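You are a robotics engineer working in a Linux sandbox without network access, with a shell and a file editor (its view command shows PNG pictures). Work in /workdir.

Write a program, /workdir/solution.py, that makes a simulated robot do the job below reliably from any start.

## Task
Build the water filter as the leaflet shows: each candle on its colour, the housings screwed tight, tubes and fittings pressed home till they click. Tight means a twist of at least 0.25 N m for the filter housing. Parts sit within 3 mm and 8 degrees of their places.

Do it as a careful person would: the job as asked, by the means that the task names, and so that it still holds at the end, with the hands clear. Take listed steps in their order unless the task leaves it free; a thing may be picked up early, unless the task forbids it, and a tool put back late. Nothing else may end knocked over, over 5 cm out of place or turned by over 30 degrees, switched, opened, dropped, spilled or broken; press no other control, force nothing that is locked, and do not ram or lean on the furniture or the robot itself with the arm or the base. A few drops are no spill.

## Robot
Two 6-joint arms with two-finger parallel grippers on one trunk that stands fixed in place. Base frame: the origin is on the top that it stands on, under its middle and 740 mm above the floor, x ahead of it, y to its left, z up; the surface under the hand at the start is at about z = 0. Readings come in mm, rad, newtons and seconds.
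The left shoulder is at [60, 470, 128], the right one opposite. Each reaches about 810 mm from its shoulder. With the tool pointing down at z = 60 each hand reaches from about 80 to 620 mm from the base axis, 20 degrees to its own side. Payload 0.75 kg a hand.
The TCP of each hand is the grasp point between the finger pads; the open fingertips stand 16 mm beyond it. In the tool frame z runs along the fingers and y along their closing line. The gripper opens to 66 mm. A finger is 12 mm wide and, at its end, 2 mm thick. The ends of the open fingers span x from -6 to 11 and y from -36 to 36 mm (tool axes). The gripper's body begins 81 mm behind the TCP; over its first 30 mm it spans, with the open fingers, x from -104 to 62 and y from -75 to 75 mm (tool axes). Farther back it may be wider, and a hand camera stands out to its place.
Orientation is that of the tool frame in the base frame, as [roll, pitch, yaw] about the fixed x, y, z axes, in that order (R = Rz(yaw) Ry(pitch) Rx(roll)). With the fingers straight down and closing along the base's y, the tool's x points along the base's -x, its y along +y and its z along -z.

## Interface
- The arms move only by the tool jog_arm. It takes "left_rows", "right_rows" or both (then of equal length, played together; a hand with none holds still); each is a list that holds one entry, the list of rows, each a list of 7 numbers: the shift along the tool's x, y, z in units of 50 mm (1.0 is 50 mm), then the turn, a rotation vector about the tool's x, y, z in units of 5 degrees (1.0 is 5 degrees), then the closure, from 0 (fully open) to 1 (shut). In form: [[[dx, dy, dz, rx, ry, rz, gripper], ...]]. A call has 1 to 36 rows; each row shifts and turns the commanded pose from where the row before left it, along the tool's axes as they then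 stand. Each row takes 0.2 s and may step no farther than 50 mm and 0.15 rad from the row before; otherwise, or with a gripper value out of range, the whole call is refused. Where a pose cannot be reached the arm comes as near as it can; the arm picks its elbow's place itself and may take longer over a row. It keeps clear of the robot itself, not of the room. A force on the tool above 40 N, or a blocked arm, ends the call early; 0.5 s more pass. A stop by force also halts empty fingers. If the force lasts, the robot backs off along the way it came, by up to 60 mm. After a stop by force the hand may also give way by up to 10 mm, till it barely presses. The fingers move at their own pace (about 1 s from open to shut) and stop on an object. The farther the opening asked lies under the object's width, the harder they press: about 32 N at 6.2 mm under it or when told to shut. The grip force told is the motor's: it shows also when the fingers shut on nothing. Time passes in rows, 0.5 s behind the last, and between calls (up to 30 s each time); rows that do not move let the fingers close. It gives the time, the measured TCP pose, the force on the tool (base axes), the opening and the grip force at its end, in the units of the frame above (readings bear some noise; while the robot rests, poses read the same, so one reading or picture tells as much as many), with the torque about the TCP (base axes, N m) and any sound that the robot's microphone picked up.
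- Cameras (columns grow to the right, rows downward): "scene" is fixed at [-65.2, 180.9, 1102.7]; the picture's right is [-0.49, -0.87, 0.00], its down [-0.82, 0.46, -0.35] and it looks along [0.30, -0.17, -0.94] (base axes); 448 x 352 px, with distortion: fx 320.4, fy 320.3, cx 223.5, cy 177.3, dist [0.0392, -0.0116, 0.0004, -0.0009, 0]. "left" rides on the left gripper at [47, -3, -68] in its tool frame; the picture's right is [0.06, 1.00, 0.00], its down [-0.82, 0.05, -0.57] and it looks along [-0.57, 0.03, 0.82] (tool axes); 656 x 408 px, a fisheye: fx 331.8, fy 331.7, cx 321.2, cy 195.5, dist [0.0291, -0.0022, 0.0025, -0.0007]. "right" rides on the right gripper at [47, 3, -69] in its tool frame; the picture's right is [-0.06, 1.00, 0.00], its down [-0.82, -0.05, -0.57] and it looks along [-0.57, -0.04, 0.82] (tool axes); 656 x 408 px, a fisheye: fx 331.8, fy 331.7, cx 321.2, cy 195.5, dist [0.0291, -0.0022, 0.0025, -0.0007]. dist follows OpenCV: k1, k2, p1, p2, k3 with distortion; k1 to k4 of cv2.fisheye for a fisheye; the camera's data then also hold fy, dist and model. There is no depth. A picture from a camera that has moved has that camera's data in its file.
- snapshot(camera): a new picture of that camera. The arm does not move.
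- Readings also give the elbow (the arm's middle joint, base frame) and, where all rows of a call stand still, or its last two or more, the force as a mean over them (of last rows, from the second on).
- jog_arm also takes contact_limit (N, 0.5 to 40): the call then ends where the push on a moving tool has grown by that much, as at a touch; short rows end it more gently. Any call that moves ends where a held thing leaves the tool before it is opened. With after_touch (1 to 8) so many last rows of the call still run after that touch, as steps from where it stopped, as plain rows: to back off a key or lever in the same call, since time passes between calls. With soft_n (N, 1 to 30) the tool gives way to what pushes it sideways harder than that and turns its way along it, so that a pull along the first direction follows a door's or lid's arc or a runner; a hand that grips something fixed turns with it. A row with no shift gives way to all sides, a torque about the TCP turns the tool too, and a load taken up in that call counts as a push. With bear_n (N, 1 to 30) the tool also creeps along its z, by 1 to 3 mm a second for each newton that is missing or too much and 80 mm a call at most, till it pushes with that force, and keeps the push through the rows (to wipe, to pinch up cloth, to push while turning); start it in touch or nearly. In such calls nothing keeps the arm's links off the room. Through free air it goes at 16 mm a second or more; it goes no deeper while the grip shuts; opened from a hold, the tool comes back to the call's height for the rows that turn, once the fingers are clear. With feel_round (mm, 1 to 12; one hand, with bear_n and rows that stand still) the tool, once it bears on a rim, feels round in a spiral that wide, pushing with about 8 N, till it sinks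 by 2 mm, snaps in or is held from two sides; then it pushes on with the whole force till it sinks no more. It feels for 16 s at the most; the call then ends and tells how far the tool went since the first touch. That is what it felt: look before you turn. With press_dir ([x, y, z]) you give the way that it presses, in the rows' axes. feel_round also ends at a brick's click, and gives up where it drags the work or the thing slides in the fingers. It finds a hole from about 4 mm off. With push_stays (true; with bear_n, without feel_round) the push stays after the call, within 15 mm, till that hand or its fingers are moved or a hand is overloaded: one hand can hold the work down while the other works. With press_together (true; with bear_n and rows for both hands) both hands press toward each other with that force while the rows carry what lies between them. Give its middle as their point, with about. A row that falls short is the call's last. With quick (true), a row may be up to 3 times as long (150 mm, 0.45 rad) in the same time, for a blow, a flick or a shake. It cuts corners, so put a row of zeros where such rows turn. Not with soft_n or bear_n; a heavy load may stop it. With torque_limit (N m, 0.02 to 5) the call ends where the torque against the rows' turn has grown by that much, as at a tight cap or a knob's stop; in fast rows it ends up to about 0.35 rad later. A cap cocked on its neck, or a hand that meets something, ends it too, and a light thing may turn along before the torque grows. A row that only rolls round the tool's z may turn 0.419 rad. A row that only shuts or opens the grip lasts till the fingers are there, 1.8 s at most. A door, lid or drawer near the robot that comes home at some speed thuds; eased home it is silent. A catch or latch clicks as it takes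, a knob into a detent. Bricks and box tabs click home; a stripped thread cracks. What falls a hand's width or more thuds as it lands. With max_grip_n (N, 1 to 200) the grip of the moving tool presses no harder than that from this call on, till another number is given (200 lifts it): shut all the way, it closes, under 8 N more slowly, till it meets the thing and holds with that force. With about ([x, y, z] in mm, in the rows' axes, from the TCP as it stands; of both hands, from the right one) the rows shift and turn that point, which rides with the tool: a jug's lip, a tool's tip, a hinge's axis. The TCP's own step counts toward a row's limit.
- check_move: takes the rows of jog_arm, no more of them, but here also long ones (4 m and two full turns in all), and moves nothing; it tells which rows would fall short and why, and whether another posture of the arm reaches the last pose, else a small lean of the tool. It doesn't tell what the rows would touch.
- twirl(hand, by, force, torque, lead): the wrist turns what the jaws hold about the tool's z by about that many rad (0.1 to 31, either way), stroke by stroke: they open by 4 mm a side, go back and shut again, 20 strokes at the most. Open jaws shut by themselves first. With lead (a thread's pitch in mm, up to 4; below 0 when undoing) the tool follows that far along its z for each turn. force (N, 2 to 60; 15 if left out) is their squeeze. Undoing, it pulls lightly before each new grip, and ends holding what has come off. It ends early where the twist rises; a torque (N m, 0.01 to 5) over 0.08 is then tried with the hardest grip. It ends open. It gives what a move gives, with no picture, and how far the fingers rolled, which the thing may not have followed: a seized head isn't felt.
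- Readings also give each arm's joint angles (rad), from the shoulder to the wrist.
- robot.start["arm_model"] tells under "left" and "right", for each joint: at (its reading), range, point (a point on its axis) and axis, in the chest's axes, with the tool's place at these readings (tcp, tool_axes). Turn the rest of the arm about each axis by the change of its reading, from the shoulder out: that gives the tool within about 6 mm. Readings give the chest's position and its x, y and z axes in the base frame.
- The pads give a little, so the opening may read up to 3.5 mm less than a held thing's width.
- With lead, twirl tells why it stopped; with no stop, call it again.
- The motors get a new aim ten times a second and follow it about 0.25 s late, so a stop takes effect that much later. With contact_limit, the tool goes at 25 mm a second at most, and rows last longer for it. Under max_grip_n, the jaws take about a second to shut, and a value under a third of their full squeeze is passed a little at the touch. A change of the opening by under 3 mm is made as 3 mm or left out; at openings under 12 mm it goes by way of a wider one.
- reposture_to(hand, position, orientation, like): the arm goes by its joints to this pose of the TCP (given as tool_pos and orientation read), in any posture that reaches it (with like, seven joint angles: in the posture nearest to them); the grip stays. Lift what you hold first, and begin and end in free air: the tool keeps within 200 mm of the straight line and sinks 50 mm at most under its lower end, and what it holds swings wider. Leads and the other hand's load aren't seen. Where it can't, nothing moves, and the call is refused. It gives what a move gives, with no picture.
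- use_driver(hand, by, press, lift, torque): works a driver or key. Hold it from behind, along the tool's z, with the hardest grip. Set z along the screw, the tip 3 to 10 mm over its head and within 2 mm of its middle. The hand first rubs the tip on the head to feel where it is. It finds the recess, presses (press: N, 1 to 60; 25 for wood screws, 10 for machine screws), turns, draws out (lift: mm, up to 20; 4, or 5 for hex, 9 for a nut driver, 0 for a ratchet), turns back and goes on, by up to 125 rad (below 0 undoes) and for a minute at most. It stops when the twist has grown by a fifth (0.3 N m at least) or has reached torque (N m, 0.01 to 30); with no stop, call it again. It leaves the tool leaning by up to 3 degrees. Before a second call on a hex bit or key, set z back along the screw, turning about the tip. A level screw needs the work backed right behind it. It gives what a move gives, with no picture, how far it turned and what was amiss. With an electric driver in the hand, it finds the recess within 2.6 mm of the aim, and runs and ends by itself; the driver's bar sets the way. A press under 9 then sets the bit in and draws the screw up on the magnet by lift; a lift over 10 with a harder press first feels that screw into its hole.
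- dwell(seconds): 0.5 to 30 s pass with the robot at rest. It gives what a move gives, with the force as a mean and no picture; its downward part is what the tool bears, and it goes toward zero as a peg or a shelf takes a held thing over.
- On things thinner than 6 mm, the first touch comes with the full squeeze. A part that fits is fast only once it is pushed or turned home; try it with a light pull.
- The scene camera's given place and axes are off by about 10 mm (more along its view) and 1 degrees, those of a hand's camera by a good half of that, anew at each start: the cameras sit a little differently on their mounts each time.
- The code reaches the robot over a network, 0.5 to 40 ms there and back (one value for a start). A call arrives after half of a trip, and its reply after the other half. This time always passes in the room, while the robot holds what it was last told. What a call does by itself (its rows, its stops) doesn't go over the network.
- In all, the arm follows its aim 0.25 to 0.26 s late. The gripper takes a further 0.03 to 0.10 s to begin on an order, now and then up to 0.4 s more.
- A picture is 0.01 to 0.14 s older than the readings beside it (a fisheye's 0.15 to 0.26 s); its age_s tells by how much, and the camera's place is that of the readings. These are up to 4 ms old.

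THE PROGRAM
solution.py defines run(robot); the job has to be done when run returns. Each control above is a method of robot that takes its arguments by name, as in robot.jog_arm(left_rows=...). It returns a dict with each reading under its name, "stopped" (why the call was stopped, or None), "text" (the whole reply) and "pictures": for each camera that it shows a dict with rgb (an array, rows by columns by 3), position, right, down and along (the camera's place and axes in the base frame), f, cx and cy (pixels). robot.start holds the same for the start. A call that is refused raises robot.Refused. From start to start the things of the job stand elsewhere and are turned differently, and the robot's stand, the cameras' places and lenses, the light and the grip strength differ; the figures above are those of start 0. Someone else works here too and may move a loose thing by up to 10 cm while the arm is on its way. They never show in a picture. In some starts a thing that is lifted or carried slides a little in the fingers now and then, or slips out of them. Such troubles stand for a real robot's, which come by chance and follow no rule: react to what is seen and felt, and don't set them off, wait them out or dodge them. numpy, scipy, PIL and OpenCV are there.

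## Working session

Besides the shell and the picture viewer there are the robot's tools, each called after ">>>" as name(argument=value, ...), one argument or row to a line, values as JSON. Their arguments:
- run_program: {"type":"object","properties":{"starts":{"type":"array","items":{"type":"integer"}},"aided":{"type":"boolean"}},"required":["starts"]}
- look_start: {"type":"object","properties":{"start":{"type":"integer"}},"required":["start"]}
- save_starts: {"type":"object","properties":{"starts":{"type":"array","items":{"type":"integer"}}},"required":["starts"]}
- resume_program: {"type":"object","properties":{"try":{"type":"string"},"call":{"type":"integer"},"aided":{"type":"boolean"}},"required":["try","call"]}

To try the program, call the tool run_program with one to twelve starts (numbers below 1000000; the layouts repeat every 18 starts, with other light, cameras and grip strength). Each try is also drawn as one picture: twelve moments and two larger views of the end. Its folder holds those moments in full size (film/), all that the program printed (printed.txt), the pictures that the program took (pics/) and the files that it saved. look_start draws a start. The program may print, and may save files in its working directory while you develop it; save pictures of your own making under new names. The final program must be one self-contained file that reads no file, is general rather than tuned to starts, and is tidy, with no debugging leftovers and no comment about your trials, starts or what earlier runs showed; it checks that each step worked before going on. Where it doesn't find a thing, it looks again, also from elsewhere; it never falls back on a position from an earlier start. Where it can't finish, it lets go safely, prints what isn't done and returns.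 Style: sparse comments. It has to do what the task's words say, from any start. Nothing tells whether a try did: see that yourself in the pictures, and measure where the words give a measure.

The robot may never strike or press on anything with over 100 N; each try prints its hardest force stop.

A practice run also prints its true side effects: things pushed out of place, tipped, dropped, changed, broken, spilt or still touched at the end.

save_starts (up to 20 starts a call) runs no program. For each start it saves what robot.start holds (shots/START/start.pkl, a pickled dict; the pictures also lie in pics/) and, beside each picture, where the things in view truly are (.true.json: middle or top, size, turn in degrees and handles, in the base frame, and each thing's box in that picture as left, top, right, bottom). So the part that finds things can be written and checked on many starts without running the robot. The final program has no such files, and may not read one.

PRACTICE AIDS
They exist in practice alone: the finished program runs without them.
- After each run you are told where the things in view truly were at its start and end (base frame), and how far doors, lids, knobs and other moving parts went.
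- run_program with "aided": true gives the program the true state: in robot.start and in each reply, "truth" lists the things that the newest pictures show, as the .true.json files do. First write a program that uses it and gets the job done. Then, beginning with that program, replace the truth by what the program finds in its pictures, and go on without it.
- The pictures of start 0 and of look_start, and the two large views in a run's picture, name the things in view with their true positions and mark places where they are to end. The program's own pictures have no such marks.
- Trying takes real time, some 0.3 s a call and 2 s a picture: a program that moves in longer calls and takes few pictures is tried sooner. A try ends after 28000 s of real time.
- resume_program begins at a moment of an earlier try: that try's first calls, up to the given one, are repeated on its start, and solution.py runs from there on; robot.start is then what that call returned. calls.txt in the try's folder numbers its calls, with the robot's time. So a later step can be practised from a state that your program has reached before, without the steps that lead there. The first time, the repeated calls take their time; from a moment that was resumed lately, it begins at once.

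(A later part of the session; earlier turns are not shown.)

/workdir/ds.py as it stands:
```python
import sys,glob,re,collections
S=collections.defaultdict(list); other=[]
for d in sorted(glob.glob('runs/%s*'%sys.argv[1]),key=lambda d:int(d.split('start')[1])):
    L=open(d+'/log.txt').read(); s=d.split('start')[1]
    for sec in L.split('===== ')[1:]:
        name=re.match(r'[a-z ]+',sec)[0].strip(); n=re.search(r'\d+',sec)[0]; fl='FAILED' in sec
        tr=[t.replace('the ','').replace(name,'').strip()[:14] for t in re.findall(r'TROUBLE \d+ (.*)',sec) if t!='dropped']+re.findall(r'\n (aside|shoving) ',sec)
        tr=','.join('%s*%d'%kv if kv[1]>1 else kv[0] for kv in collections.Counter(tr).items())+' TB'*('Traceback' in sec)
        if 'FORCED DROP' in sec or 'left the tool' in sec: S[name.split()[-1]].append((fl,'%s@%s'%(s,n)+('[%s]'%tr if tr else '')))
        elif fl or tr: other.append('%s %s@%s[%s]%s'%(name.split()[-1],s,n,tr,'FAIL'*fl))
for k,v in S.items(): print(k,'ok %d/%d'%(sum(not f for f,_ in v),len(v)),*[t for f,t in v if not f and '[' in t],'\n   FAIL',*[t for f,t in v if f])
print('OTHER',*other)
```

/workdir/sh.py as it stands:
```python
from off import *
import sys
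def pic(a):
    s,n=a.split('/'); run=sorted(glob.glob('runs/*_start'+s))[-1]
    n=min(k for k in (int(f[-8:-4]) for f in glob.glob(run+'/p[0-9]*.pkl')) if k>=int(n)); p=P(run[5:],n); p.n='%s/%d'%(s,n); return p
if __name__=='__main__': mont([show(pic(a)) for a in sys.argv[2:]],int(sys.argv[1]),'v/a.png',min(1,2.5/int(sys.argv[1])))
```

>>> run_program(
  starts=[176,177,178,179,180,181,182,183,184,185,186,189],
  aided=true,
)

```text
start 176: the program ran to its end; ended at 1245 s after 936 calls; force stops 0; side effects: none; picture: runs/043_start176/film.png
truly, at the start (base frame, mm): sealing ring middle [361.0, -456.0, 18.0], turned -86.0 degrees; sediment candle middle [405.0, -112.0, 38.0], turned -89.0 degrees; candle bung middle [199.0, -556.0, 14.0], turned -90.0 degrees; sealing ring middle [448.0, -449.0, 18.0], turned -86.0 degrees; carbon candle middle [446.0, -37.0, 38.0], turned -56.0 degrees; candle bung middle [257.0, -556.0, 14.0], turned -90.0 degrees; sealing ring middle [536.0, -443.0, 18.0], turned -86.0 degrees; mineral candle middle [460.0, -101.0, 38.0], turned -77.0 degrees; candle bung middle [315.0, -557.0, 14.0], turned -90.0 degrees; filter housing middle [412.0, -184.0, 50.0], turned -108.0 degrees; filter housing middle [436.0, -280.0, 50.0], turned -101.0 degrees; filter housing middle [440.0, -359.0, 50.0], turned -89.0 degrees; link tube middle [122.0, 101.0, 32.0], turned -95.0 degrees; link tube middle [171.0, 96.0, 32.0], turned -95.0 degrees; inlet elbow middle [263.0, 72.0, 25.0], turned -95.0 degrees; pressure gauge middle [230.0, 117.0, 26.0], turned -95.0 degrees
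truly, at the end (base frame, mm): sealing ring middle [311.0, -85.0, 32.0], turned -27.0 degrees; sediment candle middle [311.0, -85.0, 82.0], turned -82.0 degrees; candle bung middle [311.0, -85.0, 120.0], turned -163.0 degrees; sealing ring middle [314.0, -175.0, 32.0], turned -41.0 degrees; carbon candle middle [314.0, -174.0, 82.0], turned -74.0 degrees; candle bung middle [314.0, -174.0, 120.0], turned -119.0 degrees; sealing ring middle [315.0, -265.0, 32.0], turned -76.0 degrees; mineral candle middle [315.0, -265.0, 82.0], turned -76.0 degrees; candle bung middle [315.0, -264.0, 120.0], turned -121.0 degrees; filter housing middle [315.0, -265.0, 84.0], turned -99.0 degrees; filter housing middle [313.0, -175.0, 84.0], turned -86.0 degrees; filter housing middle [311.0, -85.0, 84.0], turned -88.0 degrees; link tube middle [247.0, -220.0, 57.0], turned 91.0 degrees; link tube middle [245.0, -132.0, 57.0], turned -89.0 degrees; inlet elbow middle [310.0, -20.0, 51.0], turned -90.0 degrees; pressure gauge middle [244.0, -56.0, 51.0], turned -88.0 degrees

start 177: the program ran to its end; ended at 1257 s after 964 calls; force stops 0; side effects: none; picture: runs/043_start177/film.png
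truly, at the start (base frame, mm): sealing ring middle [284.0, -464.0, 18.0], turned -85.0 degrees; sediment candle middle [392.0, -55.0, 38.0], turned -88.0 degrees; candle bung middle [173.0, -570.0, 14.0], turned -85.0 degrees; sealing ring middle [372.0, -455.0, 18.0], turned -85.0 degrees; carbon candle middle [458.0, 15.0, 38.0], turned -79.0 degrees; candle bung middle [231.0, -565.0, 14.0], turned -85.0 degrees; sealing ring middle [459.0, -447.0, 18.0], turned -85.0 degrees; mineral candle middle [453.0, -42.0, 38.0], turned -90.0 degrees; candle bung middle [289.0, -560.0, 14.0], turned -85.0 degrees; filter housing middle [404.0, -179.0, 50.0], turned -85.0 degrees; filter housing middle [415.0, -257.0, 50.0], turned -96.0 degrees; filter housing middle [457.0, -345.0, 50.0], turned -74.0 degrees; link tube middle [260.0, 119.0, 32.0], turned -87.0 degrees; link tube middle [310.0, 121.0, 32.0], turned -87.0 degrees; inlet elbow middle [404.0, 110.0, 25.0], turned -87.0 degrees; pressure gauge middle [366.0, 150.0, 26.0], turned -87.0 degrees
truly, at the end (base frame, mm): sealing ring middle [306.0, -92.0, 32.0], turned -50.0 degrees; sediment candle middle [306.0, -92.0, 82.0], turned -88.0 degrees; candle bung middle [306.0, -92.0, 120.0], turned -156.0 degrees; sealing ring middle [314.0, -181.0, 32.0], turned -38.0 degrees; carbon candle middle [313.0, -182.0, 82.0], turned -119.0 degrees; candle bung middle [313.0, -182.0, 120.0], turned -93.0 degrees; sealing ring middle [322.0, -271.0, 32.0], turned -37.0 degrees; mineral candle middle [321.0, -271.0, 82.0], turned -99.0 degrees; candle bung middle [321.0, -271.0, 120.0], turned -111.0 degrees; filter housing middle [322.0, -271.0, 84.0], turned -68.0 degrees; filter housing middle [306.0, -92.0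, 84.0], turned -109.0 degrees; filter housing middle [314.0, -181.0, 84.0], turned -64.0 degrees; link tube middle [251.0, -233.0, 57.0], turned -86.0 degrees; link tube middle [243.0, -143.0, 57.0], turned -85.0 degrees; inlet elbow middle [300.0, -27.0, 51.0], turned -85.0 degrees; pressure gauge middle [237.0, -68.0, 51.0], turned -88.0 degrees

start 178: the program ran to its end; ended at 1281 s after 924 calls; force stops 0; side effects: none; picture: runs/043_start178/film.png
truly, at the start (base frame, mm): sealing ring middle [255.0, -443.0, 18.0], turned -91.0 degrees; sediment candle middle [393.0, -94.0, 38.0], turned -79.0 degrees; candle bung middle [245.0, -544.0, 14.0], turned -95.0 degrees; sealing ring middle [343.0, -444.0, 18.0], turned -91.0 degrees; carbon candle middle [472.0, -22.0, 38.0], turned -93.0 degrees; candle bung middle [303.0, -549.0, 14.0], turned -95.0 degrees; sealing ring middle [431.0, -446.0, 18.0], turned -91.0 degrees; mineral candle middle [405.0, -26.0, 38.0], turned -86.0 degrees; candle bung middle [361.0, -554.0, 14.0], turned -95.0 degrees; filter housing middle [465.0, -173.0, 50.0], turned -92.0 degrees; filter housing middle [482.0, -256.0, 50.0], turned -82.0 degrees; filter housing middle [456.0, -342.0, 50.0], turned -93.0 degrees; link tube middle [277.0, 146.0, 32.0], turned -93.0 degrees; link tube middle [327.0, 144.0, 32.0], turned -93.0 degrees; inlet elbow middle [419.0, 123.0, 25.0], turned -93.0 degrees; pressure gauge middle [385.0, 167.0, 26.0], turned -93.0 degrees
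truly, at the end (base frame, mm): sealing ring middle [317.0, -81.0, 32.0], turned -45.0 degrees; sediment candle middle [316.0, -81.0, 82.0], turned -72.0 degrees; candle bung middle [316.0, -81.0, 120.0], turned -6.0 degrees; sealing ring middle [324.0, -171.0, 32.0], turned -41.0 degrees; carbon candle middle [323.0, -170.0, 82.0], turned -91.0 degrees; candle bung middle [323.0, -171.0, 120.0], turned -76.0 degrees; sealing ring middle [330.0, -261.0, 32.0], turned -52.0 degrees; mineral candle middle [330.0, -260.0, 82.0], turned -112.0 degrees; candle bung middle [330.0, -260.0, 120.0], turned -136.0 degrees; filter housing middle [330.0, -260.0, 84.0], turned -98.0 degrees; filter housing middle [324.0, -171.0, 84.0], turned -99.0 degrees; filter housing middle [317.0, -81.0, 84.0], turned 172.0 degrees; link tube middle [260.0, -221.0, 57.0], turned -86.0 degrees; link tube middle [254.0, -131.0, 57.0], turned -85.0 degrees; inlet elbow middle [312.0, -16.0, 51.0], turned -85.0 degrees; pressure gauge middle [248.0, -56.0, 51.0], turned -85.0 degrees

start 179: the program ran to its end; ended at 1239 s after 930 calls; force stops 0; side effects: none; picture: runs/043_start179/film.png
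truly, at the start (base frame, mm): sealing ring middle [287.0, -469.0, 18.0], turned -91.0 degrees; sediment candle middle [381.0, -118.0, 38.0], turned -94.0 degrees; candle bung middle [228.0, -582.0, 14.0], turned -74.0 degrees; sealing ring middle [375.0, -470.0, 18.0], turned -91.0 degrees; carbon candle middle [280.0, 29.0, 38.0], turned -111.0 degrees; candle bung middle [283.0, -566.0, 14.0], turned -74.0 degrees; sealing ring middle [463.0, -471.0, 18.0], turned -91.0 degrees; mineral candle middle [410.0, -55.0, 38.0], turned -81.0 degrees; candle bung middle [339.0, -549.0, 14.0], turned -74.0 degrees; filter housing middle [405.0, -196.0, 50.0], turned -84.0 degrees; filter housing middle [401.0, -295.0, 50.0], turned -96.0 degrees; filter housing middle [416.0, -381.0, 50.0], turned -88.0 degrees; link tube middle [289.0, 118.0, 32.0], turned -83.0 degrees; link tube middle [339.0, 124.0, 32.0], turned -83.0 degrees; inlet elbow middle [433.0, 118.0, 25.0], turned -83.0 degrees; pressure gauge middle [392.0, 156.0, 26.0], turned -83.0 degrees
truly, at the end (base frame, mm): sealing ring middle [300.0, -97.0, 32.0], turned -43.0 degrees; sediment candle middle [300.0, -97.0, 82.0], turned -103.0 degrees; candle bung middle [300.0, -97.0, 120.0], turned 3.0 degrees; sealing ring middle [304.0, -187.0, 32.0], turned -25.0 degrees; carbon candle middle [304.0, -187.0, 82.0], turned -135.0 degrees; candle bung middle [304.0, -187.0, 120.0], turned -86.0 degrees; sealing ring middle [307.0, -277.0, 32.0], turned -58.0 degrees; mineral candle middle [307.0, -277.0, 82.0], turned -77.0 degrees; candle bung middle [307.0, -277.0, 120.0], turned -87.0 degrees; filter housing middle [307.0, -277.0, 84.0], turned -68.0 degrees; filter housing middle [304.0, -187.0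, 84.0], turned 137.0 degrees; filter housing middle [301.0, -97.0, 84.0], turned -76.0 degrees; link tube middle [238.0, -235.0, 57.0], turned -88.0 degrees; link tube middle [235.0, -145.0, 57.0], turned -88.0 degrees; inlet elbow middle [298.0, -32.0, 51.0], turned -88.0 degrees; pressure gauge middle [233.0, -69.0, 51.0], turned -89.0 degrees

start 180: the program ran to its end; ended at 2439 s after 1364 calls; force stops 0; side effects: none; picture: runs/043_start180/film.png
truly, at the start (base frame, mm): sealing ring middle [234.0, -460.0, 18.0], turned -86.0 degrees; sediment candle middle [420.0, -96.0, 38.0], turned -89.0 degrees; candle bung middle [254.0, -550.0, 14.0], turned -95.0 degrees; sealing ring middle [322.0, -454.0, 18.0], turned -86.0 degrees; carbon candle middle [335.0, 37.0, 38.0], turned -95.0 degrees; candle bung middle [312.0, -555.0, 14.0], turned -95.0 degrees; sealing ring middle [410.0, -448.0, 18.0], turned -86.0 degrees; mineral candle middle [388.0, -42.0, 38.0], turned -80.0 degrees; candle bung middle [370.0, -560.0, 14.0], turned -95.0 degrees; filter housing middle [407.0, -197.0, 50.0], turned -83.0 degrees; filter housing middle [408.0, -272.0, 50.0], turned -85.0 degrees; filter housing middle [414.0, -374.0, 50.0], turned -91.0 degrees; link tube middle [216.0, 143.0, 32.0], turned -93.0 degrees; link tube middle [266.0, 140.0, 32.0], turned -93.0 degrees; inlet elbow middle [358.0, 119.0, 25.0], turned -93.0 degrees; pressure gauge middle [324.0, 163.0, 26.0], turned -93.0 degrees
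truly, at the end (base frame, mm): sealing ring middle [309.0, -82.0, 32.0], turned -45.0 degrees; sediment candle middle [309.0, -82.0, 82.0], turned -90.0 degrees; candle bung middle [309.0, -82.0, 120.0], turned -1.0 degrees; sealing ring middle [313.0, -173.0, 32.0], turned -42.0 degrees; carbon candle middle [313.0, -172.0, 82.0], turned -112.0 degrees; candle bung middle [312.0, -172.0, 120.0], turned -103.0 degrees; sealing ring middle [316.0, -262.0, 32.0], turned -85.0 degrees; mineral candle middle [316.0, -262.0, 82.0], turned -92.0 degrees; candle bung middle [316.0, -262.0, 120.0], turned -113.0 degrees; filter housing middle [317.0, -262.0, 84.0], turned -57.0 degrees; filter housing middle [313.0, -173.0, 84.0], turned -165.0 degrees; filter housing middle [309.0, -83.0, 84.0], turned -52.0 degrees; link tube middle [248.0, -221.0, 57.0], turned -89.0 degrees; link tube middle [244.0, -131.0, 57.0], turned -88.0 degrees; inlet elbow middle [307.0, -18.0, 51.0], turned -88.0 degrees; pressure gauge middle [327.0, 38.0, 20.0], turned -101.0 degrees

start 181: the program ran to its end; ended at 1338 s after 946 calls; force stops 0; side effects: none; picture: runs/043_start181/film.png
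truly, at the start (base frame, mm): sealing ring middle [227.0, -451.0, 18.0], turned -86.0 degrees; sediment candle middle [394.0, -105.0, 38.0], turned -78.0 degrees; candle bung middle [177.0, -569.0, 14.0], turned -71.0 degrees; sealing ring middle [315.0, -445.0, 18.0], turned -86.0 degrees; carbon candle middle [457.0, -18.0, 38.0], turned -93.0 degrees; candle bung middle [232.0, -551.0, 14.0], turned -71.0 degrees; sealing ring middle [403.0, -438.0, 18.0], turned -86.0 degrees; mineral candle middle [373.0, -31.0, 38.0], turned -73.0 degrees; candle bung middle [287.0, -532.0, 14.0], turned -71.0 degrees; filter housing middle [425.0, -173.0, 50.0], turned -96.0 degrees; filter housing middle [394.0, -261.0, 50.0], turned -88.0 degrees; filter housing middle [442.0, -354.0, 50.0], turned -91.0 degrees; link tube middle [124.0, 121.0, 32.0], turned -92.0 degrees; link tube middle [174.0, 120.0, 32.0], turned -92.0 degrees; inlet elbow middle [266.0, 100.0, 25.0], turned -92.0 degrees; pressure gauge middle [231.0, 144.0, 26.0], turned -92.0 degrees
truly, at the end (base frame, mm): sealing ring middle [285.0, -83.0, 32.0], turned -30.0 degrees; sediment candle middle [285.0, -84.0, 82.0], turned -102.0 degrees; candle bung middle [285.0, -83.0, 120.0], turned -144.0 degrees; sealing ring middle [290.0, -173.0, 32.0], turned -44.0 degrees; carbon candle middle [290.0, -173.0, 82.0], turned -88.0 degrees; candle bung middle [290.0, -173.0, 120.0], turned -83.0 degrees; sealing ring middle [295.0, -262.0, 32.0], turned -72.0 degrees; mineral candle middle [295.0, -262.0, 82.0], turned -79.0 degrees; candle bung middle [295.0, -262.0, 120.0], turned -97.0 degrees; filter housing middle [295.0, -263.0, 84.0], turned -84.0 degrees; filter housing middle [285.0, -83.0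, 84.0], turned -77.0 degrees; filter housing middle [290.0, -173.0, 84.0], turned -79.0 degrees; link tube middle [226.0, -222.0, 57.0], turned -87.0 degrees; link tube middle [221.0, -132.0, 57.0], turned -87.0 degrees; inlet elbow middle [282.0, -18.0, 51.0], turned -89.0 degrees; pressure gauge middle [217.0, -57.0, 51.0], turned -87.0 degrees

start 182: the program ran to its end; ended at 1223 s after 879 calls; force stops 0; side effects: none; picture: runs/043_start182/film.png
truly, at the start (base frame, mm): sealing ring middle [286.0, -446.0, 18.0], turned -87.0 degrees; sediment candle middle [396.0, -102.0, 38.0], turned -88.0 degrees; candle bung middle [189.0, -528.0, 14.0], turned -90.0 degrees; sealing ring middle [374.0, -441.0, 18.0], turned -87.0 degrees; carbon candle middle [379.0, 38.0, 38.0], turned -84.0 degrees; candle bung middle [247.0, -528.0, 14.0], turned -90.0 degrees; sealing ring middle [462.0, -437.0, 18.0], turned -87.0 degrees; mineral candle middle [372.0, -43.0, 38.0], turned -68.0 degrees; candle bung middle [305.0, -528.0, 14.0], turned -90.0 degrees; filter housing middle [396.0, -170.0, 50.0], turned -101.0 degrees; filter housing middle [400.0, -270.0, 50.0], turned -81.0 degrees; filter housing middle [397.0, -358.0, 50.0], turned -88.0 degrees; link tube middle [117.0, 96.0, 32.0], turned -97.0 degrees; link tube middle [166.0, 90.0, 32.0], turned -97.0 degrees; inlet elbow middle [257.0, 63.0, 25.0], turned -97.0 degrees; pressure gauge middle [226.0, 109.0, 26.0], turned -97.0 degrees
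truly, at the end (base frame, mm): sealing ring middle [283.0, -77.0, 32.0], turned -43.0 degrees; sediment candle middle [283.0, -77.0, 82.0], turned -103.0 degrees; candle bung middle [282.0, -76.0, 120.0], turned 47.0 degrees; sealing ring middle [286.0, -167.0, 32.0], turned -74.0 degrees; carbon candle middle [286.0, -167.0, 82.0], turned -112.0 degrees; candle bung middle [286.0, -167.0, 120.0], turned -97.0 degrees; sealing ring middle [289.0, -257.0, 32.0], turned -61.0 degrees; mineral candle middle [289.0, -257.0, 82.0], turned -80.0 degrees; candle bung middle [289.0, -257.0, 120.0], turned -102.0 degrees; filter housing middle [289.0, -256.0, 84.0], turned -108.0 degrees; filter housing middle [286.0, -166.0, 84.0], turned -56.0 degrees; filter housing middle [283.0, -76.0, 84.0], turned -87.0 degrees; link tube middle [221.0, -214.0, 57.0], turned -88.0 degrees; link tube middle [218.0, -124.0, 57.0], turned -88.0 degrees; inlet elbow middle [281.0, -11.0, 51.0], turned -88.0 degrees; pressure gauge middle [215.0, -49.0, 51.0], turned -87.0 degrees

start 183: the program ran to its end; ended at 1290 s after 934 calls; force stops 0; side effects: none; picture: runs/043_start183/film.png
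truly, at the start (base frame, mm): sealing ring middle [233.0, -511.0, 18.0], turned -89.0 degrees; sediment candle middle [367.0, -129.0, 38.0], turned -78.0 degrees; candle bung middle [110.0, -594.0, 14.0], turned -88.0 degrees; sealing ring middle [321.0, -510.0, 18.0], turned -89.0 degrees; carbon candle middle [378.0, 0.0, 38.0], turned -85.0 degrees; candle bung middle [168.0, -592.0, 14.0], turned -88.0 degrees; sealing ring middle [409.0, -508.0, 18.0], turned -89.0 degrees; mineral candle middle [440.0, -130.0, 38.0], turned -69.0 degrees; candle bung middle [226.0, -590.0, 14.0], turned -88.0 degrees; filter housing middle [419.0, -222.0, 50.0], turned -108.0 degrees; filter housing middle [411.0, -320.0, 50.0], turned -66.0 degrees; filter housing middle [406.0, -429.0, 50.0], turned -89.0 degrees; link tube middle [161.0, 108.0, 32.0], turned -88.0 degrees; link tube middle [211.0, 110.0, 32.0], turned -88.0 degrees; inlet elbow middle [304.0, 97.0, 25.0], turned -88.0 degrees; pressure gauge middle [267.0, 138.0, 26.0], turned -88.0 degrees
truly, at the end (base frame, mm): sealing ring middle [276.0, -115.0, 32.0], turned -11.0 degrees; sediment candle middle [277.0, -115.0, 82.0], turned -64.0 degrees; candle bung middle [276.0, -115.0, 120.0], turned -2.0 degrees; sealing ring middle [274.0, -205.0, 32.0], turned -36.0 degrees; carbon candle middle [274.0, -204.0, 82.0], turned -82.0 degrees; candle bung middle [275.0, -204.0, 120.0], turned -88.0 degrees; sealing ring middle [273.0, -295.0, 32.0], turned -11.0 degrees; mineral candle middle [273.0, -295.0, 82.0], turned -72.0 degrees; candle bung middle [273.0, -295.0, 120.0], turned -101.0 degrees; filter housing middle [272.0, -295.0, 84.0], turned -112.0 degrees; filter housing middle [274.0, -205.0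, 84.0], turned -87.0 degrees; filter housing middle [276.0, -115.0, 84.0], turned -53.0 degrees; link tube middle [206.0, -249.0, 57.0], turned -92.0 degrees; link tube middle [208.0, -159.0, 57.0], turned -92.0 degrees; inlet elbow middle [278.0, -50.0, 51.0], turned -91.0 degrees; pressure gauge middle [210.0, -83.0, 51.0], turned -91.0 degrees

start 184: the program ran to its end; ended at 1263 s after 945 calls; force stops 0; side effects: none; picture: runs/043_start184/film.png
truly, at the start (base frame, mm): sealing ring middle [240.0, -451.0, 18.0], turned -97.0 degrees; sediment candle middle [389.0, -117.0, 38.0], turned -97.0 degrees; candle bung middle [164.0, -557.0, 14.0], turned -94.0 degrees; sealing ring middle [328.0, -461.0, 18.0], turned -97.0 degrees; carbon candle middle [378.0, 23.0, 38.0], turned -95.0 degrees; candle bung middle [222.0, -561.0, 14.0], turned -94.0 degrees; sealing ring middle [415.0, -472.0, 18.0], turned -97.0 degrees; mineral candle middle [423.0, -36.0, 38.0], turned -102.0 degrees; candle bung middle [280.0, -566.0, 14.0], turned -94.0 degrees; filter housing middle [408.0, -197.0, 50.0], turned -85.0 degrees; filter housing middle [405.0, -275.0, 50.0], turned -98.0 degrees; filter housing middle [451.0, -357.0, 50.0], turned -88.0 degrees; link tube middle [231.0, 116.0, 32.0], turned -87.0 degrees; link tube middle [281.0, 119.0, 32.0], turned -87.0 degrees; inlet elbow middle [374.0, 108.0, 25.0], turned -87.0 degrees; pressure gauge middle [336.0, 148.0, 26.0], turned -87.0 degrees
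truly, at the end (base frame, mm): sealing ring middle [300.0, -85.0, 32.0], turned -26.0 degrees; sediment candle middle [300.0, -84.0, 82.0], turned -115.0 degrees; candle bung middle [301.0, -84.0, 120.0], turned 174.0 degrees; sealing ring middle [301.0, -174.0, 32.0], turned -45.0 degrees; carbon candle middle [300.0, -174.0, 82.0], turned -95.0 degrees; candle bung middle [300.0, -174.0, 120.0], turned -153.0 degrees; sealing ring middle [301.0, -264.0, 32.0], turned -61.0 degrees; mineral candle middle [301.0, -264.0, 82.0], turned -103.0 degrees; candle bung middle [302.0, -264.0, 120.0], turned -129.0 degrees; filter housing middle [301.0, -264.0, 84.0], turned -74.0 degrees; filter housing middle [300.0, -84.0, 84.0], turned -86.0 degrees; filter housing middle [301.0, -174.0, 84.0], turned -48.0 degrees; link tube middle [234.0, -220.0, 57.0], turned -90.0 degrees; link tube middle [234.0, -130.0, 57.0], turned -90.0 degrees; inlet elbow middle [300.0, -19.0, 51.0], turned -89.0 degrees; pressure gauge middle [233.0, -55.0, 51.0], turned -89.0 degrees

start 185: the program ran to its end; ended at 1378 s after 925 calls; force stops 0; side effects: none; picture: runs/043_start185/film.png
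truly, at the start (base frame, mm): sealing ring middle [293.0, -440.0, 18.0], turned -84.0 degrees; sediment candle middle [453.0, -64.0, 38.0], turned -83.0 degrees; candle bung middle [252.0, -543.0, 14.0], turned -72.0 degrees; sealing ring middle [381.0, -430.0, 18.0], turned -84.0 degrees; carbon candle middle [429.0, 81.0, 38.0], turned -58.0 degrees; candle bung middle [307.0, -525.0, 14.0], turned -72.0 degrees; sealing ring middle [468.0, -421.0, 18.0], turned -84.0 degrees; mineral candle middle [437.0, -1.0, 38.0], turned -68.0 degrees; candle bung middle [362.0, -508.0, 14.0], turned -72.0 degrees; filter housing middle [423.0, -158.0, 50.0], turned -69.0 degrees; filter housing middle [467.0, -249.0, 50.0], turned -95.0 degrees; filter housing middle [458.0, -341.0, 50.0], turned -94.0 degrees; link tube middle [285.0, 169.0, 32.0], turned -87.0 degrees; link tube middle [335.0, 171.0, 32.0], turned -87.0 degrees; inlet elbow middle [429.0, 159.0, 25.0], turned -87.0 degrees; pressure gauge middle [391.0, 199.0, 26.0], turned -87.0 degrees
truly, at the end (base frame, mm): sealing ring middle [317.0, -66.0, 32.0], turned -53.0 degrees; sediment candle middle [317.0, -66.0, 82.0], turned -71.0 degrees; candle bung middle [317.0, -67.0, 120.0], turned 175.0 degrees; sealing ring middle [326.0, -155.0, 32.0], turned -39.0 degrees; carbon candle middle [326.0, -155.0, 82.0], turned -80.0 degrees; candle bung middle [327.0, -155.0, 120.0], turned -118.0 degrees; sealing ring middle [337.0, -245.0, 32.0], turned -31.0 degrees; mineral candle middle [336.0, -244.0, 82.0], turned 121.0 degrees; candle bung middle [336.0, -244.0, 120.0], turned -102.0 degrees; filter housing middle [336.0, -245.0, 84.0], turned -74.0 degrees; filter housing middle [327.0, -156.0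, 84.0], turned -71.0 degrees; filter housing middle [317.0, -66.0, 84.0], turned -86.0 degrees; link tube middle [265.0, -208.0, 57.0], turned -84.0 degrees; link tube middle [255.0, -119.0, 57.0], turned -84.0 degrees; inlet elbow middle [310.0, -1.0, 51.0], turned -84.0 degrees; pressure gauge middle [247.0, -43.0, 51.0], turned -84.0 degrees

start 186: the program ran to its end; ended at 1185 s after 853 calls; force stops 0; side effects: none; picture: runs/043_start186/film.png
truly, at the start (base frame, mm): sealing ring middle [277.0, -460.0, 18.0], turned -84.0 degrees; sediment candle middle [381.0, -113.0, 38.0], turned -82.0 degrees; candle bung middle [191.0, -537.0, 14.0], turned -84.0 degrees; sealing ring middle [365.0, -451.0, 18.0], turned -84.0 degrees; carbon candle middle [374.0, 44.0, 38.0], turned -123.0 degrees; candle bung middle [248.0, -531.0, 14.0], turned -84.0 degrees; sealing ring middle [452.0, -443.0, 18.0], turned -84.0 degrees; mineral candle middle [390.0, -42.0, 38.0], turned -73.0 degrees; candle bung middle [306.0, -525.0, 14.0], turned -84.0 degrees; filter housing middle [410.0, -183.0, 50.0], turned -83.0 degrees; filter housing middle [412.0, -263.0, 50.0], turned -90.0 degrees; filter housing middle [417.0, -367.0, 50.0], turned -79.0 degrees; link tube middle [84.0, 80.0, 32.0], turned -91.0 degrees; link tube middle [134.0, 79.0, 32.0], turned -91.0 degrees; inlet elbow middle [227.0, 62.0, 25.0], turned -91.0 degrees; pressure gauge middle [191.0, 104.0, 26.0], turned -91.0 degrees
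truly, at the end (base frame, mm): sealing ring middle [294.0, -80.0, 32.0], turned -28.0 degrees; sediment candle middle [294.0, -80.0, 82.0], turned -108.0 degrees; candle bung middle [294.0, -81.0, 120.0], turned 53.0 degrees; sealing ring middle [300.0, -170.0, 32.0], turned -60.0 degrees; carbon candle middle [300.0, -170.0, 82.0], turned -151.0 degrees; candle bung middle [300.0, -169.0, 120.0], turned -76.0 degrees; sealing ring middle [305.0, -260.0, 32.0], turned -27.0 degrees; mineral candle middle [305.0, -259.0, 82.0], turned -85.0 degrees; candle bung middle [306.0, -259.0, 120.0], turned -100.0 degrees; filter housing middle [305.0, -259.0, 84.0], turned -69.0 degrees; filter housing middle [300.0, -170.0, 84.0], turned -107.0 degrees; filter housing middle [294.0, -80.0, 84.0], turned -38.0 degrees; link tube middle [236.0, -219.0, 57.0], turned -86.0 degrees; link tube middle [230.0, -129.0, 57.0], turned -87.0 degrees; inlet elbow middle [290.0, -15.0, 51.0], turned -86.0 degrees; pressure gauge middle [226.0, -54.0, 51.0], turned -87.0 degrees

start 189: the program ran to its end; ended at 1189 s after 903 calls; force stops 0; side effects: none; picture: runs/043_start189/film.png
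truly, at the start (base frame, mm): sealing ring middle [198.0, -441.0, 18.0], turned -88.0 degrees; sediment candle middle [456.0, -116.0, 38.0], turned -92.0 degrees; candle bung middle [269.0, -547.0, 14.0], turned -81.0 degrees; sealing ring middle [286.0, -439.0, 18.0], turned -88.0 degrees; carbon candle middle [423.0, 31.0, 38.0], turned -100.0 degrees; candle bung middle [326.0, -538.0, 14.0], turned -81.0 degrees; sealing ring middle [374.0, -436.0, 18.0], turned -88.0 degrees; mineral candle middle [391.0, -33.0, 38.0], turned -78.0 degrees; candle bung middle [384.0, -529.0, 14.0], turned -81.0 degrees; filter housing middle [470.0, -181.0, 50.0], turned -85.0 degrees; filter housing middle [423.0, -264.0, 50.0], turned -84.0 degrees; filter housing middle [454.0, -375.0, 50.0], turned -86.0 degrees; link tube middle [214.0, 156.0, 32.0], turned -97.0 degrees; link tube middle [263.0, 149.0, 32.0], turned -97.0 degrees; inlet elbow middle [353.0, 121.0, 25.0], turned -97.0 degrees; pressure gauge middle [323.0, 167.0, 26.0], turned -97.0 degrees
truly, at the end (base frame, mm): sealing ring middle [314.0, -71.0, 32.0], turned -56.0 degrees; sediment candle middle [314.0, -71.0, 82.0], turned -121.0 degrees; candle bung middle [313.0, -71.0, 120.0], turned 7.0 degrees; sealing ring middle [318.0, -160.0, 32.0], turned -37.0 degrees; carbon candle middle [318.0, -161.0, 82.0], turned -100.0 degrees; candle bung middle [318.0, -161.0, 120.0], turned -74.0 degrees; sealing ring middle [322.0, -251.0, 32.0], turned -57.0 degrees; mineral candle middle [322.0, -250.0, 82.0], turned -108.0 degrees; candle bung middle [322.0, -250.0, 120.0], turned -127.0 degrees; filter housing middle [322.0, -250.0, 84.0], turned -81.0 degrees; filter housing middle [318.0, -161.0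, 84.0], turned -66.0 degrees; filter housing middle [314.0, -71.0, 84.0], turned -39.0 degrees; link tube middle [253.0, -209.0, 57.0], turned -87.0 degrees; link tube middle [249.0, -119.0, 57.0], turned -87.0 degrees; inlet elbow middle [311.0, -6.0, 51.0], turned -87.0 degrees; pressure gauge middle [246.0, -44.0, 51.0], turned -86.0 degrees
```

```bash
cd /workdir; python3 ds.py 043; cat sec.py; grep -c "left the tool" runs/043_*/log.txt | tr '\n' ' '
```

```text
gauge ok 0/1 
   FAIL 180@862[left arm was s,no  is found*3]
ring ok 2/2 182@128[right arm was ] 183@64[is not in fing] 
   FAIL
candle ok 1/1 185@237[right arm was ,there is no cl] 
   FAIL
OTHER housing 182@476[is not where i]
import sys,glob,re
for a in sys.argv[1:]:
    s,n=a.split('@'); L=open(sorted(glob.glob('runs/*_start'+s))[-1]+'/log.txt').read()
    sec=[x for x in L.split('===== ')[1:] if int(re.search(r'\d+',x)[0])<=int(n)][-1]
    t='\n'.join(l for l in sec.split('\n') if not l.startswith((' sought',' head [',' spare',' track','   tight',' turn',' down',' width')) and 'check_move' not in l)
    t=re.sub(r'(\d\.\d)\d+',r'\1',t); t=re.sub(r' +',' ',t).replace('.0,',',').replace('.0]',']')
    print('==',s,t)
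runs/043_start176/log.txt:0 runs/043_start177/log.txt:0 runs/043_start178/log.txt:0 runs/043_start179/log.txt:0 runs/043_start180/log.txt:1 runs/043_start181/log.txt:0 runs/043_start182/log.txt:1 runs/043_start183/log.txt:1 runs/043_start184/log.txt:0 runs/043_start185/log.txt:1 runs/043_start186/log.txt:0 runs/043_start189/log.txt:0 
```

```bash
cd /workdir && python3 sec.py 180@862 | cut -c1-220 | head -60; grep " sought" runs/043_start180/log.txt | head -12
```

```text
== 180 gauge 862 1072.9
 plan left 3 lean 20 from [ 0.1 -0.3 -0.9] to [ 0.1 -0.3 -0.9] 39
 at [ 0.6 0.0 0.2 0.0 0.5 -0] [-4.6 5.2 1.7]
 #876 t=1096 jog_arm stopped in row 6 (left hand): the held thing left the tool []
 TROUBLE 876 the left arm was stopped on its way
 lies 893 [213.4 98.0 40.9 ] 172.4 -3.3 91 279 TRUE [327, 38] z[-6, 46] tilt 90 yaw -101.0
 lies 905 [214.0 102.2 42.1] 179.9 0.1 93 288 TRUE [327, 38] z[-6, 46] tilt 90 yaw -101.0
 lies 923 [353.8 40.5 42] 179.9 0.0 74 264 TRUE [327, 38] z[-6, 46] tilt 90 yaw -101.0
 lies 938 [337.8 34.3 47.8] 164.6 2.0 75 213 TRUE [327, 38] z[-6, 46] tilt 90 yaw -101.0
 lies 953 [213.8 102.5 42.3] 179.9 0.3 64 207 TRUE [327, 38] z[-6, 46] tilt 90 yaw -101.0
 TROUBLE 995 no gauge is found
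 lies 1007 [ 39.5 -17.4 42] 179.9 0.0 39 66 TRUE [327, 38] z[-6, 46] tilt 90 yaw -101.0
 lies 1040 [340.8 28.5 45.9] 163.3 0.0 93 236 TRUE [327, 38] z[-6, 46] tilt 90 yaw -101.0
 lies 1070 [212.6 90.9 38.8 ] 169.9 -6.0 72 281 TRUE [327, 38] z[-6, 46] tilt 90 yaw -101.0
 lies 1100 [ 319.7 -275.9 50] 90.0 30.0 16 49 TRUE [327, 38] z[-6, 46] tilt 90 yaw -101.0
 TROUBLE 1100 no gauge is found
 lies 1115 [214.2 101.4 42.2] 179.9 0.2 84 276 TRUE [327, 38] z[-6, 46] tilt 90 yaw -101.0
 lies 1127 [212.7 95.8 42.1] 170.5 -2.6 110 290 TRUE [327, 38] z[-6, 46] tilt 90 yaw -101.0
 lies 1151 [409.4 100.2 42] 179.9 0.0 106 250 TRUE [327, 38] z[-6, 46] tilt 90 yaw -101.0
 lies 1163 [268.0 110.2 35.6] 132.9 -7.6 77 172 TRUE [327, 38] z[-6, 46] tilt 90 yaw -101.0
 lies 1175 [347.0 37.3 42.4] 179.9 0.4 66 221 TRUE [327, 38] z[-6, 46] tilt 90 yaw -101.0
 lies 1187 [409.5 102.0 42.2] 179.9 0.2 95 243 TRUE [327, 38] z[-6, 46] tilt 90 yaw -101.0
 lies 1202 [269.1 85.3 42.2] 169.7 -2.6 50 268 TRUE [327, 38] z[-6, 46] tilt 90 yaw -101.0
 TROUBLE 1235 no gauge is found
FAILED install ('gauge',) the gauge could not be fitted
STATE 1236

 sought 884 1 [array([216.21,  98.27,  -2.27])]
 sought 896 1 [array([214.89,  96.67,  -1.68])]
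 sought 908 0 []
 sought 911 0 []
 sought 914 1 [array([358.41,  50.09,  -2.14])]
 sought 926 0 []
 sought 929 1 [array([262.23,  73.27,   5.15])]
 sought 941 0 []
 sought 944 2 [array([324.08,  38.71,  29.68])]
 sought 956 0 []
 sought 959 0 []
 sought 962 0 []
```

```bash
cd /workdir && python3 sh.py 3 180/884 180/914 180/917 180/920 180/923 180/932 180/935 180/938 180/944 180/947 180/950 180/953
```

```text
(no output)
```

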